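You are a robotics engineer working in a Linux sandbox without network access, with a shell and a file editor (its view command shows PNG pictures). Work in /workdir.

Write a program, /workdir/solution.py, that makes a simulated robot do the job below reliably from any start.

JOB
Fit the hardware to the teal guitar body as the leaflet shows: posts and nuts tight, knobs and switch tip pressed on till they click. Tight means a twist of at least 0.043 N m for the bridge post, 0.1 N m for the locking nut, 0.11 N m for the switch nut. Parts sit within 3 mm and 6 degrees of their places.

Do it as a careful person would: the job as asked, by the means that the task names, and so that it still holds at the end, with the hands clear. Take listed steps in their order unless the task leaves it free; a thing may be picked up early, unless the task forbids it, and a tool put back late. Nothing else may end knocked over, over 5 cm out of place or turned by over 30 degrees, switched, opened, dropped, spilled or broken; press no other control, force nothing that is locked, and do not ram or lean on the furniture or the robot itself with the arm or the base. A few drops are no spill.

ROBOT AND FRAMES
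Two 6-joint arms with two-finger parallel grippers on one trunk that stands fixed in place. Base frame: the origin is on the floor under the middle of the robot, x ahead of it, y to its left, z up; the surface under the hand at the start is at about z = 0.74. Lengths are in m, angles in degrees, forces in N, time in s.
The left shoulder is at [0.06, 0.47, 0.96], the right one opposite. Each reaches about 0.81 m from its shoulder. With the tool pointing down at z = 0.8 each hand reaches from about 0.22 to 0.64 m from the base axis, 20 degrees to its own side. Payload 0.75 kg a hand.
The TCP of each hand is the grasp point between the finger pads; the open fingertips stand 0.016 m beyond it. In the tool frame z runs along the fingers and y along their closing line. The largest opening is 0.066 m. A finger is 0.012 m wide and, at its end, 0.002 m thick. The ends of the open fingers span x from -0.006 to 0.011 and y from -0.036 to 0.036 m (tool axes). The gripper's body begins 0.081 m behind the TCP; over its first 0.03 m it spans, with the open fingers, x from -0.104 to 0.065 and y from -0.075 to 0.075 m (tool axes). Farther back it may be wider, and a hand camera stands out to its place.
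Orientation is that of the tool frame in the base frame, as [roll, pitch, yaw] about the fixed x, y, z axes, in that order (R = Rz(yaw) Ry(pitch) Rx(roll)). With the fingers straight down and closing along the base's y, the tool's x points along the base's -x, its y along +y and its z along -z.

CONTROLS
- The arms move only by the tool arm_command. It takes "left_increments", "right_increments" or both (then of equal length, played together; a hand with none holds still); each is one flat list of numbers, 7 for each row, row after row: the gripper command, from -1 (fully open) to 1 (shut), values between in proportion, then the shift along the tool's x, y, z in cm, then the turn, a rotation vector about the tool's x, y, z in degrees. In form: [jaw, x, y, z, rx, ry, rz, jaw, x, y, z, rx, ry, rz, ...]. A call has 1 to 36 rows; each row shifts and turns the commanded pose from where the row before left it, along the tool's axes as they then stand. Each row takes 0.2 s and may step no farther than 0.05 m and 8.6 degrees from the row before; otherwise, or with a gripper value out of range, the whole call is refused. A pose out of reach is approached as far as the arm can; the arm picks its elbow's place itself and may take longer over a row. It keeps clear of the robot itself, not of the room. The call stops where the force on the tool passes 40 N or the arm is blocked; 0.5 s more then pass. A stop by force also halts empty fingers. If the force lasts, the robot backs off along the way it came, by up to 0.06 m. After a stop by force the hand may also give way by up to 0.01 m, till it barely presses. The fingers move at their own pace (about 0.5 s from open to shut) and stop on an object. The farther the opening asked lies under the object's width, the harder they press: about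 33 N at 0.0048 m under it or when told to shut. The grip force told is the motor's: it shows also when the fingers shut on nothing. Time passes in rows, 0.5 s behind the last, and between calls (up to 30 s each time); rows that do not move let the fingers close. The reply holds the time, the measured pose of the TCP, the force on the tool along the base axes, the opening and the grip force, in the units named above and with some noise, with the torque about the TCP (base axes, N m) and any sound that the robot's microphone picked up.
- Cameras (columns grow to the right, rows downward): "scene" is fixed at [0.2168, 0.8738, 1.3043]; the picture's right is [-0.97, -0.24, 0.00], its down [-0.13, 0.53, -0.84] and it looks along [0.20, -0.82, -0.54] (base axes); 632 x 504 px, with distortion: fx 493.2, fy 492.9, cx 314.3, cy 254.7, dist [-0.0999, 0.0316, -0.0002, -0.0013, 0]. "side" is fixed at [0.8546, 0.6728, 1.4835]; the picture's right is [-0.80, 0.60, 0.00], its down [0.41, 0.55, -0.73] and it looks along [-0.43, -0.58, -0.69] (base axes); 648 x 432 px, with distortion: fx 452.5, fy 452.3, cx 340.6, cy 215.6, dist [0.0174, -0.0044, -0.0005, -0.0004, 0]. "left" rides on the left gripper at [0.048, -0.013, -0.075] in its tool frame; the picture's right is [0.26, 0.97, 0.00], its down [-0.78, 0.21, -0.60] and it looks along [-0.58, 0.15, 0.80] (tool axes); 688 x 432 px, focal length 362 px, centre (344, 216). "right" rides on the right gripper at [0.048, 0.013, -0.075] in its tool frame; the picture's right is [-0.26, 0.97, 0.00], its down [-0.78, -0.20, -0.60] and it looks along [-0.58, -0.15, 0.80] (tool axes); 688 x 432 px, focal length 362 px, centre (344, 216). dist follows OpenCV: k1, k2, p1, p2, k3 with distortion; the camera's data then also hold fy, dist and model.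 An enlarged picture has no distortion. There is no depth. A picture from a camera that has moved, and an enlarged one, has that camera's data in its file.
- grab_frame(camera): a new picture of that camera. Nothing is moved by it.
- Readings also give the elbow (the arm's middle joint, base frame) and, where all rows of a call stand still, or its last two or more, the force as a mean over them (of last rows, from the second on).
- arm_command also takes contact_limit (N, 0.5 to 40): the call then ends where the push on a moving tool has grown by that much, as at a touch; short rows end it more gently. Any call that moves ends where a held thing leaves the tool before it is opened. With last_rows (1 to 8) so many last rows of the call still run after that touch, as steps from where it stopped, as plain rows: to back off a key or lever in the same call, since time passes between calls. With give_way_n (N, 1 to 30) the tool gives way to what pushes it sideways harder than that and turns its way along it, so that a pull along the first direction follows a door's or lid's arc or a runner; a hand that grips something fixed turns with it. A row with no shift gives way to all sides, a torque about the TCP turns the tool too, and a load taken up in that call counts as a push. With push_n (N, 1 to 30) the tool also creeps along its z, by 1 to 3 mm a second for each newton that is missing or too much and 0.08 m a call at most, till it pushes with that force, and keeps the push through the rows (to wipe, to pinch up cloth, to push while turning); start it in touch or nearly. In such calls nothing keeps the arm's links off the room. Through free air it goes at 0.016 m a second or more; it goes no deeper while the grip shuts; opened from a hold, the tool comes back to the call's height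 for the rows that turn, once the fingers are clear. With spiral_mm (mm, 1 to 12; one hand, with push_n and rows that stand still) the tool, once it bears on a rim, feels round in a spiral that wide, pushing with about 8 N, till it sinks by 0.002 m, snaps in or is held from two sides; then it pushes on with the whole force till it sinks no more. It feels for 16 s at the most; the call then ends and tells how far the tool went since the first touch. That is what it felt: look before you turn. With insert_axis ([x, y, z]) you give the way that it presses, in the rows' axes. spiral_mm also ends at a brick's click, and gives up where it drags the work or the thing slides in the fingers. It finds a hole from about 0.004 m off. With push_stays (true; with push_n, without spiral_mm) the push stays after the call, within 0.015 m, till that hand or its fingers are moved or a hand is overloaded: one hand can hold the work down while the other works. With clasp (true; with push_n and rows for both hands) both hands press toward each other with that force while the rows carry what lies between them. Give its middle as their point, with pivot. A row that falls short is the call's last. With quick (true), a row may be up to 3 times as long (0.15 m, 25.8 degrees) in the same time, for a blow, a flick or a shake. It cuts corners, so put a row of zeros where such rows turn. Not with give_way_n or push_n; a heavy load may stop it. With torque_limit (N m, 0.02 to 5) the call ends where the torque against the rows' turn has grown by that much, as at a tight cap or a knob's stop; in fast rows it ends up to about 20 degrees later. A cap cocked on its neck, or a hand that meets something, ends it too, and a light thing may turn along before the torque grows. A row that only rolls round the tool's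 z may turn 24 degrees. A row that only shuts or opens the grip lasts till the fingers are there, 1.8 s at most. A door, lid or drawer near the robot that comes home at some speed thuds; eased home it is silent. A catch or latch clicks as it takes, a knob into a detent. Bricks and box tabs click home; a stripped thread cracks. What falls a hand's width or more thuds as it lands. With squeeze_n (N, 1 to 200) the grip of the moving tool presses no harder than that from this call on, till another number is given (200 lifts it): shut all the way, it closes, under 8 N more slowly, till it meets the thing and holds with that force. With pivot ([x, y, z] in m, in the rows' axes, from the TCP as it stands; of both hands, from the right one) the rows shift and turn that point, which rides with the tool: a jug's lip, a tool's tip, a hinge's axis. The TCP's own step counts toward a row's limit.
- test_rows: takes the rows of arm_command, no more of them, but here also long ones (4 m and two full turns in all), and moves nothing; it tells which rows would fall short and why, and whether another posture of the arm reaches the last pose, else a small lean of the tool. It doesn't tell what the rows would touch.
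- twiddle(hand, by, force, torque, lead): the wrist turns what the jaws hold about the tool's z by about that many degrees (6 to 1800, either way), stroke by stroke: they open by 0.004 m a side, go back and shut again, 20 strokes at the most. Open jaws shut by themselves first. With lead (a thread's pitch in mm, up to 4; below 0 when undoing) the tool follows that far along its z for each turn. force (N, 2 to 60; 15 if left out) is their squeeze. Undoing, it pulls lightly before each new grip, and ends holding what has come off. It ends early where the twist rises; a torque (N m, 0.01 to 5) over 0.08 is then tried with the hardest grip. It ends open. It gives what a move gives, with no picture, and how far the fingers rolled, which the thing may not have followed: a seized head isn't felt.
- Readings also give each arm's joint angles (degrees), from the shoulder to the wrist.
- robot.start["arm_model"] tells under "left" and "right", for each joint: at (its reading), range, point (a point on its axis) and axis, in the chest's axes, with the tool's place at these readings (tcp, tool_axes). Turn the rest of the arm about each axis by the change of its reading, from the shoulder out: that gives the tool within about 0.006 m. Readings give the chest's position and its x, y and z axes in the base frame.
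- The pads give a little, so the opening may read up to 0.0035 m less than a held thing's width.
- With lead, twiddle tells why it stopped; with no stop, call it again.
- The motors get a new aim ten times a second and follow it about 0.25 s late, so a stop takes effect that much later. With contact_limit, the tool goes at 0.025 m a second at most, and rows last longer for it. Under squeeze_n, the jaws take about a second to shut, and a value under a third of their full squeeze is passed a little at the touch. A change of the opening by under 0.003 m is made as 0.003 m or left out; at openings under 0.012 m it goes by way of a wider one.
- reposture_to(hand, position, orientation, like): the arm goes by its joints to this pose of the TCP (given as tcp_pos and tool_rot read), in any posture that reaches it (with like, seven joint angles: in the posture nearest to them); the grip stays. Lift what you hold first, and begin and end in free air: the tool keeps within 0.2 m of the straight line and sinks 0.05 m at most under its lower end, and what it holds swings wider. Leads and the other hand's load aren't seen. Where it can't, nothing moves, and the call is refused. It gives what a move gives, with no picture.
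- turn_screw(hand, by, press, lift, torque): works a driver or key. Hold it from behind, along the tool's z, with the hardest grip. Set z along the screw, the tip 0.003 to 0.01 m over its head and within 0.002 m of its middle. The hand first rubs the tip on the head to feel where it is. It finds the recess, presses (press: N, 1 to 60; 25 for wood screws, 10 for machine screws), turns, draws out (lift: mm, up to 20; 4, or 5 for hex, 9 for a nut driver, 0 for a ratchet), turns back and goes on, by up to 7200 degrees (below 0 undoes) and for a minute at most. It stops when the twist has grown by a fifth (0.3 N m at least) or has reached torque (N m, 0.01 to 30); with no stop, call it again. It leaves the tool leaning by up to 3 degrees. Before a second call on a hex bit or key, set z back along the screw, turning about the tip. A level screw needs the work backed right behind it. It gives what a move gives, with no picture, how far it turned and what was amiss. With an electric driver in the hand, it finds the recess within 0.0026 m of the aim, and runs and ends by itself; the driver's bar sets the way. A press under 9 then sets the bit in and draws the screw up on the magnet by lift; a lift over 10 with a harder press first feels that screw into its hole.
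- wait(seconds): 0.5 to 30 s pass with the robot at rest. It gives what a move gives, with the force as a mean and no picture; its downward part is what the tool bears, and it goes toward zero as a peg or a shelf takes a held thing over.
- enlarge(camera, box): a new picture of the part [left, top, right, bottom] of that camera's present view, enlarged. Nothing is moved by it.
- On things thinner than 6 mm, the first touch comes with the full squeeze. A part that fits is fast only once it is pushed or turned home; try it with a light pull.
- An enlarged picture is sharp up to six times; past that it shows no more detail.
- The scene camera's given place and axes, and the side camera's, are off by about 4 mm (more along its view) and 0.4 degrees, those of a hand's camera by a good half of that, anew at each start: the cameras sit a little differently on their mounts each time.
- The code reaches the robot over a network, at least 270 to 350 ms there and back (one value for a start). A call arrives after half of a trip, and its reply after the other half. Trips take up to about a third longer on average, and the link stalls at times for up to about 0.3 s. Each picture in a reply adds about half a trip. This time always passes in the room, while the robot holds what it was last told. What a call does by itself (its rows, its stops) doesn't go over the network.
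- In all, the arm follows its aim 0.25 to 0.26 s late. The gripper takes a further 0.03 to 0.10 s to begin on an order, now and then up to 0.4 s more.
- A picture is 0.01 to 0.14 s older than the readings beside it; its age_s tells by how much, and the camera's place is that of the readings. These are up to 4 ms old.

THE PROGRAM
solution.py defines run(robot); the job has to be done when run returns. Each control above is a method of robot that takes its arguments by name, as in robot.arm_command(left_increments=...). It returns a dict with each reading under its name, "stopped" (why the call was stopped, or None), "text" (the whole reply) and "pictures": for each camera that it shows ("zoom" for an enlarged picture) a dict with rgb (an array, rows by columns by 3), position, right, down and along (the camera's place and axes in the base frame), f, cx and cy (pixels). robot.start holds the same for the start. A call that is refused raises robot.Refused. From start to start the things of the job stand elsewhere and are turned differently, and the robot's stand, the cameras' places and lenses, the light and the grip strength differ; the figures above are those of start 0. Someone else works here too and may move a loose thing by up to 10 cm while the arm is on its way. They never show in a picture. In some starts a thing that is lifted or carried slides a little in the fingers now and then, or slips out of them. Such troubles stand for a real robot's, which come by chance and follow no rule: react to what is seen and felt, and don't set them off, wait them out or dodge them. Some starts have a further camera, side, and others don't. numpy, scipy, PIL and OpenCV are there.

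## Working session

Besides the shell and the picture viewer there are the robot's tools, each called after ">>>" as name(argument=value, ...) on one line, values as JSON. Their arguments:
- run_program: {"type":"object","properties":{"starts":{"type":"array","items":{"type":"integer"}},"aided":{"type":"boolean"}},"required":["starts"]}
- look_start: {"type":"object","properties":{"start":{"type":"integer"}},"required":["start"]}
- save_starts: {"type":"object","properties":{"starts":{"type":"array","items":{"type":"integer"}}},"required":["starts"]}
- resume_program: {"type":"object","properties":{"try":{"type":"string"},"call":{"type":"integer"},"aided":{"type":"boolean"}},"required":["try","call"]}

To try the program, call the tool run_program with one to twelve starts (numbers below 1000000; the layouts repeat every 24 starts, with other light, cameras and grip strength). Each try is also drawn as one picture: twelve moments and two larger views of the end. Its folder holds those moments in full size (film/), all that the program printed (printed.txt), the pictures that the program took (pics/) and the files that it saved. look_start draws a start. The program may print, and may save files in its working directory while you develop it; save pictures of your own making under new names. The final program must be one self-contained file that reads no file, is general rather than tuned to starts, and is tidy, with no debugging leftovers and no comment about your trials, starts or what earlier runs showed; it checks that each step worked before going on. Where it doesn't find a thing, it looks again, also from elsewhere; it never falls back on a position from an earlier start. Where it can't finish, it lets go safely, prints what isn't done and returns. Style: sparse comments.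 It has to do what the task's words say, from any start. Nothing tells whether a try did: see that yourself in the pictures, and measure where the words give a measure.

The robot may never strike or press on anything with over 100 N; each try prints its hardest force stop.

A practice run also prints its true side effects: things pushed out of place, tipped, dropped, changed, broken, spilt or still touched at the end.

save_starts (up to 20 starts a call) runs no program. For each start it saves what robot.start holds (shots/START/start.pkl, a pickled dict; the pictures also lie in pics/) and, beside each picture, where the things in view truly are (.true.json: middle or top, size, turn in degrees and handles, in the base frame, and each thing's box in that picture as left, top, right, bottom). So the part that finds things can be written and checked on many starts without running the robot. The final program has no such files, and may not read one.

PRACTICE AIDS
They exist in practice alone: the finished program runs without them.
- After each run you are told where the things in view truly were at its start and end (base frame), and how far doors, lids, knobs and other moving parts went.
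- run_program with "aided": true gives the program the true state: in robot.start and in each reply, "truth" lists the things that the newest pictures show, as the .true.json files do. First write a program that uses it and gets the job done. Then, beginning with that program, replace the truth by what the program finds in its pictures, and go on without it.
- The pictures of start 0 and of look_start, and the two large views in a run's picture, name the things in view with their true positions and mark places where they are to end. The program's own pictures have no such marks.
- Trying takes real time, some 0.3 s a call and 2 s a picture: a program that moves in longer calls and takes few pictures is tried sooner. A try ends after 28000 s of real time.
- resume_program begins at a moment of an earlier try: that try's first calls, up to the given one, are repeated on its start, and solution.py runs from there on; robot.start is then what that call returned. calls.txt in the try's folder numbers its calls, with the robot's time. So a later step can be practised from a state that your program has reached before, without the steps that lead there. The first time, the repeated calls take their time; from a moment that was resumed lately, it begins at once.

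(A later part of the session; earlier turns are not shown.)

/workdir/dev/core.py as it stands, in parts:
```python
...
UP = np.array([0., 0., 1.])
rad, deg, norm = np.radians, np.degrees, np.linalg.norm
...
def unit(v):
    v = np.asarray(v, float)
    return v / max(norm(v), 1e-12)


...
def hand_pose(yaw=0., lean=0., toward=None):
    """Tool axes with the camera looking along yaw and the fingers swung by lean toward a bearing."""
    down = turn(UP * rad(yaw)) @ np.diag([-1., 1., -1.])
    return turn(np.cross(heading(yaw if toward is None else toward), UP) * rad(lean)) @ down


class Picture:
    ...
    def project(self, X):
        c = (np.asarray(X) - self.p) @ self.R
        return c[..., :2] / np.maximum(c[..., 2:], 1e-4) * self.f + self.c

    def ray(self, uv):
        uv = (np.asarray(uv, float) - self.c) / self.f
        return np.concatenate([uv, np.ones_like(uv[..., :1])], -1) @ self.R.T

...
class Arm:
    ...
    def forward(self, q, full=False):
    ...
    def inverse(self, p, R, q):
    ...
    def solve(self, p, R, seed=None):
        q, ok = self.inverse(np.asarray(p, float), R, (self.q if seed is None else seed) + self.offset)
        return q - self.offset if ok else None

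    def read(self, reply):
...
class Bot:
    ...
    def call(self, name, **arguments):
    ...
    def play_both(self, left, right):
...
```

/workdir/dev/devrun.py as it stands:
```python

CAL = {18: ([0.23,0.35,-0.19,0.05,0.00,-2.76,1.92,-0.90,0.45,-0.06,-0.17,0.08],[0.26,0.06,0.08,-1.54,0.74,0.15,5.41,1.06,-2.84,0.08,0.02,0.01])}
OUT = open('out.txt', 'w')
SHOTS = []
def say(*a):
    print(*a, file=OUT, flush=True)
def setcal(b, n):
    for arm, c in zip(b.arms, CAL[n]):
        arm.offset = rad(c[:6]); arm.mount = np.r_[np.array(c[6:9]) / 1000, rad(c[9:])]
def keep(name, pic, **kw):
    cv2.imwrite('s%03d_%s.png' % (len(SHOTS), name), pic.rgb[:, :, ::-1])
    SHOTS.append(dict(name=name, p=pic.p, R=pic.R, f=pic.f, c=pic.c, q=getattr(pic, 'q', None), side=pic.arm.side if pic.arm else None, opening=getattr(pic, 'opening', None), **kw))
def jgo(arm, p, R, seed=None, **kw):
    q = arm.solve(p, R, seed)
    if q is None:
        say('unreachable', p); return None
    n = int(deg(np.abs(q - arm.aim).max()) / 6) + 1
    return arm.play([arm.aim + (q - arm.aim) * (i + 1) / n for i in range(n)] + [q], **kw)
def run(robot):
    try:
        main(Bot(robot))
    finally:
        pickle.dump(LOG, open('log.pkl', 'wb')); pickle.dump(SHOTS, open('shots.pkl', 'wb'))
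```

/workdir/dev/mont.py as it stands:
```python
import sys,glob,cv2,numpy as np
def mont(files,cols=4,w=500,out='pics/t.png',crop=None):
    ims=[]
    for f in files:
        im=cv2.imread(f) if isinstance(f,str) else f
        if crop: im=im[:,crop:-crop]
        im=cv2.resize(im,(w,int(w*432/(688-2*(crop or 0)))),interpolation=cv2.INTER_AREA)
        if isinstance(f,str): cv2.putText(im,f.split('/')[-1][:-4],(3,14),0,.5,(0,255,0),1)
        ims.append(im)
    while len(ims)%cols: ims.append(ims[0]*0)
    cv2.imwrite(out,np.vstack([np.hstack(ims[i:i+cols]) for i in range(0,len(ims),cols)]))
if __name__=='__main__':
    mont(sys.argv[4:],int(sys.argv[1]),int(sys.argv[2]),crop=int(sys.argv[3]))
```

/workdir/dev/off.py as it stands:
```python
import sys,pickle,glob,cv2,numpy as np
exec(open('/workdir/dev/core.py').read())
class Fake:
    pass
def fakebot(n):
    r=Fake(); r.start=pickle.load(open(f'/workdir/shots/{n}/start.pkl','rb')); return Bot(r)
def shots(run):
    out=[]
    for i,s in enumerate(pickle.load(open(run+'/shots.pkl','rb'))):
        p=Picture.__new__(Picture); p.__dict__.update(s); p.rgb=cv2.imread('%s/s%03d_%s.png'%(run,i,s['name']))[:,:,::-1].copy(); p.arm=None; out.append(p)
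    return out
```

>>> run_program(starts=[18])

```text
start 18: the program ran to its end; ended at 131 s after 63 calls; force stops 0; side effects: none; picture: runs/009_start18/film.png
truly, at the start (base frame, m): covered pickup middle [0.429, -0.407, 0.753], turned -52.0 degrees; pickup ring middle [0.62, -0.554, 0.744], turned 64.0 degrees; brass spacer middle [0.348, 0.25, 0.754], turned 2.0 degrees; covered pickup middle [0.433, -0.512, 0.753], turned -34.0 degrees; pickup ring middle [0.545, -0.371, 0.744], turned -163.0 degrees; brass spacer middle [0.507, 0.354, 0.754], turned -22.0 degrees; bridge middle [0.336, -0.485, 0.746], turned -96.0 degrees; tailpiece middle [0.33, -0.564, 0.747], turned -176.0 degrees; switch washer middle [0.485, 0.214, 0.759], turned -90.0 degrees; finger guard middle [0.71, -0.403, 0.755], turned -84.0 degrees; bridge post middle [0.527, 0.276, 0.758], turned 3.0 degrees; locking nut middle [0.577, 0.249, 0.756], turned 66.0 degrees; bridge post middle [0.464, 0.391, 0.747], turned -140.0 degrees; locking nut middle [0.66, 0.187, 0.746], turned -62.0 degrees; control knob middle [0.341, 0.215, 0.757], turned -157.0 degrees; control knob middle [0.428, 0.288, 0.757], turned -57.0 degrees
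truly, at the end (base frame, m): covered pickup middle [0.429, -0.407, 0.753], turned -52.0 degrees; pickup ring middle [0.62, -0.554, 0.744], turned 64.0 degrees; brass spacer middle [0.348, 0.25, 0.754], turned 2.0 degrees; covered pickup middle [0.433, -0.512, 0.753], turned -34.0 degrees; pickup ring middle [0.545, -0.371, 0.744], turned -163.0 degrees; brass spacer middle [0.507, 0.354, 0.754], turned -22.0 degrees; bridge middle [0.336, -0.485, 0.746], turned -96.0 degrees; tailpiece middle [0.33, -0.564, 0.747], turned -176.0 degrees; switch washer middle [0.485, 0.214, 0.759], turned -90.0 degrees; finger guard middle [0.71, -0.403, 0.755], turned -84.0 degrees; bridge post middle [0.527, 0.276, 0.758], turned 3.0 degrees; locking nut middle [0.577, 0.249, 0.756], turned 66.0 degrees; bridge post middle [0.464, 0.391, 0.747], turned -140.0 degrees; locking nut middle [0.66, 0.187, 0.746], turned -62.0 degrees; control knob middle [0.341, 0.215, 0.757], turned -157.0 degrees; control knob middle [0.428, 0.288, 0.757], turned -57.0 degrees
```

```bash
cd /workdir; grep -v -e '^chest' -e elbow -e grip_force -e opening -e torque $(ls -d runs/* | tail -1)/out.txt | sed 's/  */ /g'
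```

```text
clock: 1.7
left_tcp_pos: [0.4486, 0.2503, 0.8668]
left_tool_rot: [179.7, -0.4, -180.0]
left_contact_force: [0.1, 0.1, 0.9]
left_joint angles: [29.5, 25.4, 0.0, 92.2, -0.1, 63.0, 29.5]
right_tcp_pos: [0.3335, -0.1158, 1.021]
right_tool_rot: [-179.0, -0.8, -179.7]
right_contact_force: [0.1, -0.7, 0.4]
right_joint angles: [52.3, 18.5, 0.0, 72.4, 0.0, 90.4, 52.0]
[ 0.1 0.36 0.08 -0.1 0.1 0.15]
clock: 3.3
left_tcp_pos: [0.4485, 0.2506, 0.8659]
left_tool_rot: [179.7, -0.4, 179.9]
left_contact_force: [0.1, -0.4, 1.9]
left_joint angles: [29.5, 25.4, 0.0, 92.3, -0.1, 62.8, 29.4]
right_tcp_pos: [0.5553, -0.2254, 0.8687]
right_tool_rot: [-179.1, -1.6, 179.4]
right_contact_force: [-7.5, -2.6, -0.8]
right_joint angles: [26.3, 48.0, 0.0, 51.3, -0.1, 82.6, 26.9]
[-0.25 0.38 1.48 -0.1 -0.05 0.37]
ramp 0.25 [ 0.07 0.59 -0.26 0.21 0.19 0.06] [ 0.04 0.6 -1.19 0. -0.19 0.31]
ramp 0.50 [ 0.19 0.74 -0.27 0.23 0.19 0.22] [ 0.1 1.15 -0.39 0.39 0.51 0.31]
ramp 0.75 [ 0.38 1.2 -0.09 0.57 0.82 0.33] [0.46 1.5 0.19 0.48 1.15 0.58]
ramp 1.00 [ 0.61 1.26 -0.01 0.96 0.99 0.56] [0.5 1.63 0.38 0.96 0.96 0.63]
ramp 1.25 [0.93 1.51 0.11 1.23 1.1 0.8 ] [0.93 1.99 0.58 1.04 1.28 1.09]
ramp 1.50 [1.14 1.65 0.31 1.39 1.15 0.98] [1. 2.12 0.63 1.54 1.32 1.09]
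ramp 1.75 [1.32 2.13 0.71 1.55 1.63 1.33] [1.23 2.27 0.64 1.58 1.45 1.3 ]
ramp 1.50 [1.34 2.21 0.77 1.76 1.58 1.34] [1.23 2.31 0.71 1.6 1.36 1.3 ]
ramp 1.25 [1.33 2.23 0.79 1.56 1.32 1.33] [1.21 2.43 1.11 1.59 1.7 1.3 ]
ramp 1.00 [1.32 2.22 0.78 1.06 1.31 1.33] [1.21 2.43 1.13 1.07 1.3 1.33]
ramp 0.75 [1.13 2.18 0.75 0.88 0.68 1.13] [0.95 2.5 0.2 1.09 0.43 1.09]
ramp 0.50 [0.9 2.2 0.47 0.82 0.53 0.88] [0.76 2.45 0.1 0.56 0.42 0.87]
ramp 0.25 [0.49 2.21 0.27 0.58 0.39 0.43] [0.58 2.45 0.08 0.4 0.34 0.79]
ramp 0.00 [ 0.38 1.69 -0.17 0.05 0.21 0.45] [ 0.29 2.32 -0.01 0.27 0.24 0.46]
ramp -0.25 [ 0.12 1.35 -0.61 0. -0.35 0.08] [ 0.02 2.04 -0.16 -0.01 -0.21 -0.2 ]
ramp -0.50 [-0.05 1.08 -0.87 -0.55 -0.51 -0.07] [-0.32 1.74 -0.71 -0.1 -0.44 -0.32]
ramp -0.75 [-0.33 1.07 -0.86 -0.54 -0.5 -0.26] [-0.32 1.55 -0.94 -0.75 -0.44 -0.42]
ramp -1.00 [-0.54 0.87 -1. -1.02 -0.69 -0.76] [-0.61 1.21 -1.05 -0.94 -0.87 -0.65]
ramp -1.25 [-1.03 0.57 -1.32 -1.02 -1.21 -1.25] [-0.94 1.19 -1.11 -1.01 -0.87 -0.9 ]
ramp -1.50 [-1.09 0.31 -1.59 -1.43 -1.46 -1.33] [-1.27 0.61 -1.96 -1.2 -1.86 -1.09]
ramp -1.75 [-1.37 0.14 -1.74 -1.81 -1.66 -1.47] [-1.35 0.44 -2.11 -1.7 -1.87 -1.19]
ramp -1.50 [-1.41 0.01 -1.95 -1.44 -1.73 -1.48] [-1.37 0.4 -2.16 -1.34 -1.69 -1.18]
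ramp -1.25 [-1.39 -0.01 -1.96 -1.52 -1.27 -1.15] [-1.39 0.42 -2.29 -1.34 -1.98 -1.24]
ramp -1.00 [-1.39 0.01 -1.93 -0.95 -1.16 -0.94] [-1.37 0.36 -2.43 -0.91 -1.43 -1.22]
ramp -0.75 [-1.1 -0.02 -1.88 -0.93 -1.07 -0.85] [-1.06 0.34 -2.39 -0.85 -1.53 -0.92]
ramp -0.50 [-0.72 -0. -1.65 -0.83 -0.81 -0.49] [-0.91 0.3 -1.41 -0.43 -0.56 -0.78]
ramp -0.25 [-0.51 0.17 -1.37 -0.3 -0.49 -0.36] [-0.56 0.33 -1.34 -0.39 -0.62 -0.51]
ramp 0.00 [-0.11 0.48 -1.21 -0.32 -0.48 -0.06] [-0.21 0.53 -1.02 -0.32 -0.43 -0.19]
ramp 0.25 [-0.02 0.72 -0.67 0.09 0.02 -0.06] [-0.11 0.67 -1.08 0.35 0.03 -0.09]
ramp 0.50 [ 0.2 0.93 -0.38 0.49 0.26 0.06] [ 0.27 1.06 -0.51 0.5 0.56 0.19]
ramp 0.75 [0.53 1.24 0.12 0.51 0.93 0.97] [ 0.51 1.08 -0.48 0.5 0.47 0.51]
none [ 0.14 1.66 1.11 -0.09 0. -0.09] [ 0.18 0.5 0.35 -0.01 -0.12 0.5 ] [ -8.21 3.76 -18.16] [-2.45 0.67 -6.63]
none [-0.35 1.56 0.23 -0.18 0.06 0.31] [-0.04 1.4 0.73 0.31 0.31 -0.77] [ -1.8 4.83 -12.99] [ -5.71 -2.03 -17.55]
none [ 0.38 0.48 -0.25 -0.16 0.44 -0.01] [-0.02 1.5 0.36 -0.19 -0.05 0.4 ] [-1.99 -1.67 -2.53] [ -2.63 -2.33 -16.61]
none [0.19 0.4 0. 0.21 0.11 0.01] [ 0.25 1.68 0.88 -0.11 -0.46 -0.09] [-2.03 -1.22 -3.09] [ -5.04 -0.19 -21.05]
none [0.36 0.59 0.49 0.05 0.16 0.29] [ 0.41 1.87 0.82 0.12 -0.39 0.62] [-5.42 -0.33 -6.58] [ -6.16 1.91 -22.61]
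none [-0.62 1.58 1.52 0.05 -0.28 -0.46] [ 0.26 0.9 0.42 -0.01 0.14 -0.39] [ -6.73 9.13 -19.75] [ -4.48 0.58 -10.78]
d1 [-0.14 0.81 0.77 -0.12 -0.13 0.14] [ 0.23 1.31 0.51 -0.02 -0.05 0.22] [-4.29 4.05 -9.7 ] [ -4.63 -0. -15.27]
d1 [ 0.23 0.84 0.57 -0.02 -0.23 -0.14] [ 0.08 1.34 0.8 0.07 -0.17 0.02] [-4.45 0.58 -9.1 ] [ -4.91 -1.41 -16.99]
d1 [-0.22 0.78 0.61 -0.02 -0.13 -0.36] [-0.01 1.07 0.94 -0.05 0.04 -0.07] [-3.37 3.78 -8.61] [ -5.18 -3. -15.19]
d1 [ 0.18 0.96 0.46 -0.2 0.05 0.29] [ 0.15 1.45 -0.13 -0.02 0.38 0.06] [-4.43 1.49 -9.38] [ -3.38 -0.19 -13.16]
d1 [ 0.02 1.28 0.05 -0.04 0.05 -0.16] [ 0.06 0.99 1.31 -0.06 -0.4 0.04] [ -2.4 1.3 -10.06] [ -4.85 -2.08 -16.59]
d1 [ 0.06 1.31 0.6 -0.01 0.04 0.29] [-0.11 1.12 0.95 -0.09 -0.11 -0.08] [ -5.3 2.58 -12.91] [ -4.09 -3.66 -15.7 ]
d1s [ 0.04 1.16 0.5 -0.01 -0.01 0.04] [ 0.17 1.18 0.84 0.02 -0.28 0.15] [ -4.49 2.16 -11.51] [ -4.44 -0.13 -16.1 ]
d1s [ 0.23 1.36 0.23 -0.31 0.27 -0. ] [ 0.24 1.25 1.54 -0.07 -0.81 -0.01] [ -4.26 1.57 -11.56] [ -6.67 -1.03 -19.81]
d1s [-0.04 1.38 0.16 -0.23 -0.03 -0.01] [ 0.09 1.71 0.38 -0.13 -0.13 0.15] [ -2.21 2.46 -11.67] [ -3.95 -1.61 -18.33]
d1s [ 0.09 1.4 0.3 -0.04 -0.15 0.06] [-0.11 1.49 0.67 -0.06 -0.18 -0.17] [ -3.13 1.12 -12.43] [ -3.88 -3.35 -17.92]
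d1s [ 0.12 1.45 0.05 -0.03 0.1 -0.09] [ 0.15 1.85 0.22 0.04 -0. 0.1 ] [ -3.08 0.74 -11.55] [ -4.11 -0.36 -19.08]
d1s [ 0.03 1.18 0.44 -0.25 -0.04 -0.08] [ 0.08 2.08 0.26 -0.09 0.12 -0.08] [ -3.78 2.79 -10.92] [ -4.19 -1.45 -21.93]
d2 [ 0.03 0.95 0.28 -0.2 0.18 0.06] [ 0.11 1.02 0.71 -0. 0.05 0.19] [-3.2 2.35 -8.39] [ -4.62 -1.02 -13.57]
d2 [ 0.05 1.33 0.47 -0.11 -0.01 -0.01] [-0.12 1.36 0.54 -0.12 0.1 -0.05] [ -4.3 2.43 -12.37] [ -3.52 -3.39 -16.05]
d2 [-0.09 0.97 0.31 -0.35 0.19 -0.05] [-0.14 0.71 1.19 -0.05 -0.28 -0.29] [-3.05 3.66 -8.68] [ -3.93 -3.76 -13.08]
d2 [ 0.01 0.79 0.44 -0.21 0.39 -0.01] [-0.18 1.82 0.68 0.02 -0.26 -0.07] [-4.27 3.27 -7.91] [ -4.02 -3.98 -20.8 ]
d2 [-0.05 1.26 0.27 -0.18 0.18 0.01] [-0.07 1.02 0.88 -0.13 0.19 -0.07] [ -3.31 2.9 -11.04] [ -4.86 -3.79 -14.34]
d2 [-0.14 1.08 0.15 -0.24 0.15 -0.23] [-0.09 1.47 0.77 -0.14 0.35 -0.04] [-1.9 3.24 -8.92] [ -5.52 -4.48 -18.05]
d1l [-0.12 1.36 -0.01 -0.21 0.19 -0.02] [-0.02 1.68 0.35 -0.11 -0.1 0.02] [ -1.49 2.67 -10.65] [ -2.98 -2.12 -18.19]
d1l [ 0.01 1.42 -0.1 -0.07 0.25 0.07] [ 0.05 1.7 0.11 -0.07 0.22 0.01] [ -2.09 1.38 -10.73] [ -4.01 -1.73 -16.85]
d1l [ 0.1 1.49 -0.25 -0.1 0.23 0.23] [-0.03 1.21 0.28 0.02 -0.08 0.03] [ -1.76 0.5 -10.38] [ -2.64 -1.49 -13.03]
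d1l [ 0.02 1.47 0.24 -0.27 0.33 0.18] [0.11 1.73 0.19 0.09 0.18 0.11] [ -3.83 2.96 -12.81] [ -4.02 -0.63 -17.96]
d1l [ 0.14 1.58 0.15 -0.09 0.12 0.12] [ 0.15 1.78 0.06 -0.13 0.56 0.16] [ -3.8 1.23 -13.3 ] [ -5.03 -1.51 -17.6 ]
d1l [ 0.26 1.26 -0.18 -0.12 0.35 0.25] [-0.05 1.62 0.15 -0.05 -0.05 -0.03] [-3. -0.14 -8.72] [ -2.34 -1.89 -16.59]
```

```bash
cd /workdir; cat > dev/e4.py <<'EOF'
def main(b):
    L, R = b.left, b.right
    rng = np.random.default_rng(0)
    for arm, p in ((L, [.45, .25, .87]), (R, [.56, -.22, .88])):
        r = b.call('reposture_to', hand=arm.side, position=p, orientation=[180, 0, 180])
        arm.aim = arm.inverse(np.array(p), hand_pose(0), arm.q)[0]
    q0 = [a.aim.copy() for a in b.arms]
    for name, amp, prof in (('fast', [1.2, 2.5, 2.2, 1.2, -1.5, 1.5], [.5, 0]), ('mid', [1.2, 2.5, 2.2, 1.2, -1.5, 1.5], [.75, .5, .25, 0]), ('slow', [1.2, 2.5, 2.2, 1.2, -1.5, 1.5], [.7, .5, .4, .3, .2, .1, 0]),
                            ('one', [1.2, 2.5, 2.2, 1.2, -1.5, 1.5], [0]), ('neg', [1.2, 2.5, -2.2, 1.2, -1.5, 1.5], [.75, .5, .25, 0]), ('big', [2.4, 4, 4, 2.4, -3, 3], [.75, .5, .25, 0])):
        E = []
        for t in range(10):
            tg = [q + rad(rng.uniform(-.5, .5, 6)) for q in q0]
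            b.play_both(*[[q - rad(amp) * a for a in [1, 1, 1] + prof] for q in tg])
            e1 = np.r_[np.concatenate([deg(a.q - q) for a, q in zip(b.arms, tg)]), np.concatenate([(a.forward(a.q)[0] - a.forward(q)[0]) * 1000 for a, q in zip(b.arms, tg)])]
            if t < 3:
                b.call('wait', seconds=2)
                e2 = np.concatenate([deg(a.q - q) for a, q in zip(b.arms, tg)])
                if t == 0: say('  creep', e2 - e1[:12])
            E.append(e1)
        say(name, 'mean', np.mean(E, 0)); say(name, 'std ', np.std(E, 0))
EOF
cat dev/core.py dev/devrun.py dev/e4.py > solution.py
```

```text
(no output)
```

>>> run_program(starts=[18])

```text
start 18: the program ran to its end; ended at 193 s after 80 calls; force stops 0; side effects: none; picture: runs/010_start18/film.png
truly, at the start (base frame, m): covered pickup middle [0.429, -0.407, 0.753], turned -52.0 degrees; pickup ring middle [0.62, -0.554, 0.744], turned 64.0 degrees; brass spacer middle [0.348, 0.25, 0.754], turned 2.0 degrees; covered pickup middle [0.433, -0.512, 0.753], turned -34.0 degrees; pickup ring middle [0.545, -0.371, 0.744], turned -163.0 degrees; brass spacer middle [0.507, 0.354, 0.754], turned -22.0 degrees; bridge middle [0.336, -0.485, 0.746], turned -96.0 degrees; tailpiece middle [0.33, -0.564, 0.747], turned -176.0 degrees; switch washer middle [0.485, 0.214, 0.759], turned -90.0 degrees; finger guard middle [0.71, -0.403, 0.755], turned -84.0 degrees; bridge post middle [0.527, 0.276, 0.758], turned 3.0 degrees; locking nut middle [0.577, 0.249, 0.756], turned 66.0 degrees; bridge post middle [0.464, 0.391, 0.747], turned -140.0 degrees; locking nut middle [0.66, 0.187, 0.746], turned -62.0 degrees; control knob middle [0.341, 0.215, 0.757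], turned -157.0 degrees; control knob middle [0.428, 0.288, 0.757], turned -57.0 degrees
truly, at the end (base frame, m): covered pickup middle [0.429, -0.407, 0.753], turned -52.0 degrees; pickup ring middle [0.62, -0.554, 0.744], turned 64.0 degrees; brass spacer middle [0.348, 0.25, 0.754], turned 2.0 degrees; covered pickup middle [0.433, -0.512, 0.753], turned -34.0 degrees; pickup ring middle [0.545, -0.371, 0.744], turned -163.0 degrees; brass spacer middle [0.507, 0.354, 0.754], turned -22.0 degrees; bridge middle [0.336, -0.485, 0.746], turned -96.0 degrees; tailpiece middle [0.33, -0.564, 0.747], turned -176.0 degrees; switch washer middle [0.485, 0.214, 0.759], turned -90.0 degrees; finger guard middle [0.71, -0.403, 0.755], turned -84.0 degrees; bridge post middle [0.527, 0.276, 0.758], turned 3.0 degrees; locking nut middle [0.577, 0.249, 0.756], turned 66.0 degrees; bridge post middle [0.464, 0.391, 0.747], turned -140.0 degrees; locking nut middle [0.66, 0.187, 0.746], turned -62.0 degrees; control knob middle [0.341, 0.215, 0.757], turned -157.0 degrees; control knob middle [0.428, 0.288, 0.757], turned -57.0 degrees
```

```bash
cd /workdir; cat $(ls -d runs/* | tail -1)/out.txt | sed 's/  */ /g'
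```

```text
 creep [ 0.06 -0. 0.15 -0.02 -0.1 -0.02 0.04 0.05 0.17 0.02 -0.15 -0.03]
fast mean [-0.25 0.38 0.27 -0.17 -0.07 -0.23 -0.37 0.63 0. -0.08 0.12 -0.41 -0.51 3.15 -4.18 0.51 -4.05 -6.09]
fast std [0.12 0.25 0.36 0.1 0.25 0.14 0.11 0.34 0.67 0.07 0.42 0.19 0.94 1.02 1.3 1.06 1.03 1.55]
 creep [ 0.04 0. 0.1 0.02 -0.04 0.02 0.04 0.05 0.24 0.01 -0.04 0.07]
mid mean [-0.37 0.4 0.09 -0.1 0.08 -0.3 -0.34 0.28 0.5 -0.2 -0.16 -0.38 0.31 3.49 -3.55 0.05 -4.41 -5.29]
mid std [0.09 0.25 0.29 0.08 0.17 0.13 0.09 0.2 0.37 0.05 0.22 0.13 0.74 0.83 0.82 0.78 0.66 0.71]
 creep [-0.04 0.07 0.06 0.12 -0.01 -0.05 0.02 0.07 -0.03 0. -0.02 0.01]
slow mean [-0.31 0.49 0.13 -0.17 -0.13 -0.13 -0.3 0.35 0.64 -0.08 -0.36 -0.36 0.48 3.1 -4.43 -0.35 -3.74 -6.74]
slow std [0.11 0.1 0.13 0.09 0.19 0.17 0.1 0.22 0.47 0.08 0.31 0.15 0.33 0.75 0.82 0.9 0.74 1.09]
 creep [ 0.02 0.08 0.13 0.06 -0.09 0.05 0.1 0.05 0.16 0.02 -0.11 0. ]
one mean [-0.39 0.26 0.41 -0.18 -0.17 -0.35 -0.3 0.39 0.22 -0.11 -0.04 -0.44 -0.19 4.21 -3.91 0.25 -3.59 -4.95]
one std [0.13 0.32 0.47 0.1 0.28 0.17 0.13 0.37 0.69 0.07 0.42 0.17 1.62 0.72 1.31 1.48 1.24 1.68]
 creep [ 0.02 0.02 -0.06 0.05 -0.05 -0. 0.04 0.04 -0.09 0.01 0.01 0.02]
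neg mean [ -0.32 0.48 1.06 -0.17 -0.06 -0.25 -0.31 0.37 1.51 -0.15 -0.26 -0.47 -4.53 5.99 -8.53 -3.84 -5.88 -11.4 ]
neg std [0.13 0.17 0.19 0.17 0.12 0.14 0.08 0.15 0.4 0.09 0.24 0.14 0.61 0.82 0.79 1.01 0.69 0.8 ]
 creep [ 0.02 0.1 0.08 0.02 0.05 0.01 0.02 0.07 0.07 0.02 -0.03 0.06]
big mean [-0.35 0.31 0.5 -0.17 -0.36 -0.21 -0.33 0.28 0.67 -0.2 -0.47 -0.47 -0.34 3.93 -4.73 0.3 -4.2 -6.19]
big std [0.16 0.2 0.24 0.07 0.19 0.17 0.13 0.23 0.51 0.05 0.4 0.27 0.97 0.94 0.89 0.65 1.13 0.8 ]
```

```bash
cd /workdir
cat > dev/rect.py <<'EOF'
exec(open('dev/off.py').read())
def rect(pic,O,a,b,ea,eb,k=16,step=2):
    xs=np.arange(-ea,ea,1/k); ys=np.arange(eb[1],eb[0],-1/k)
    P=O+xs[None,:,None]*a/1000+ys[:,None,None]*b/1000
    im=cv2.remap(pic.rgb[:,:,::-1],pic.project(P).astype(np.float32),None,cv2.INTER_LINEAR); g=im.copy()
    for x in range(-int(ea//step)*step,int(ea)+1,step):
        u=int((x+ea)*k); cv2.line(g,(u,0),(u,len(ys)),(0,255,0) if x%(5*step) else (0,0,255)); cv2.putText(im,str(x),(u-5,10),0,.33,(255,255,0))
    for y in range(-int(-eb[0]//step)*step,int(eb[1])+1,step):
        v=int((eb[1]-y)*k); cv2.line(g,(0,v),(len(xs),v),(0,255,0) if y%(5*step) else (0,0,255)); cv2.putText(im,str(y),(0,v+3),0,.33,(255,255,0))
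    im=cv2.addWeighted(im,.8,g,.2,0); cv2.putText(im,pic.name,(30,len(ys)-5),0,.5,(0,255,255)); return im
def tri(pics,uvs):
    A=np.zeros((3,3));b=np.zeros(3)
    for p,uv in zip(pics,uvs):
        d=unit(p.ray(uv)); M=np.eye(3)-np.outer(d,d); A+=M;b+=M@p.p
    return np.linalg.solve(A,b)
def side(pic,O,ea=12,eb=(-6,20),**k):
    d=unit((O-pic.p)*[1,1,0]); return rect(pic,np.array(O),np.cross(d,UP),UP,ea,eb,**k)
def grid(ims,cols):
    h=max(i.shape[0] for i in ims); w=max(i.shape[1] for i in ims)
    ims=[np.pad(i,((0,h-i.shape[0]),(0,w-i.shape[1]),(0,0))) for i in ims]
    while len(ims)%cols: ims.append(ims[0]*0)
    cv2.imwrite('pics/t.png',np.vstack([np.hstack(ims[i:i+cols]) for i in range(0,len(ims),cols)]))
EOF
python3 - <<'EOF'
exec(open('dev/rect.py').read())
S=shots('runs/008_start18')
m=lambda x,y:np.array([(x%400)*448/400+120,(y%385)*432/385])
m2=lambda x,y:np.array([(x%460)*688/460,(y%288)*432/288])
ims=[]
for i,a,b,z0 in [(4,m(1767,204),m(173,600),.75),(6,m(562,585),m(962,594),.75),(8,m(1378,596),m(1768,623),.75),(10,m(173,965),m(570,967),.75),(12,m(956,949),m(1344,990),.75),(14,m(1777,1002),m(175,1383),.75),(18,m(1353,1294),m(1758,1323),.75),(20,m2(221,177),m2(672,209),.789),(22,m2(1143,146),m2(1597,171),.789)]:
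    X=tri(S[i:i+2],[a,b]); print(S[i].name,(X*1000))
    ims.append(side(S[i+1],np.r_[X[:2],z0],ea=14,eb=(-5,29)))
grid(ims,5)
EOF
```

```text
spacer_top [346.07 248.19 757.52]
nut_top [575.29 246.03 759.51]
knob_top [426.8  285.78 763.32]
washer_top [483.14 211.58 758.78]
snut_top [540.83 210.88 762.79]
socket_top [425.01 211.69 759.24]
pin_top [598.85 211.31 755.84]
stud_top [446.5   17.84 814.07]
pot_top [369.45  10.77 802.45]
```

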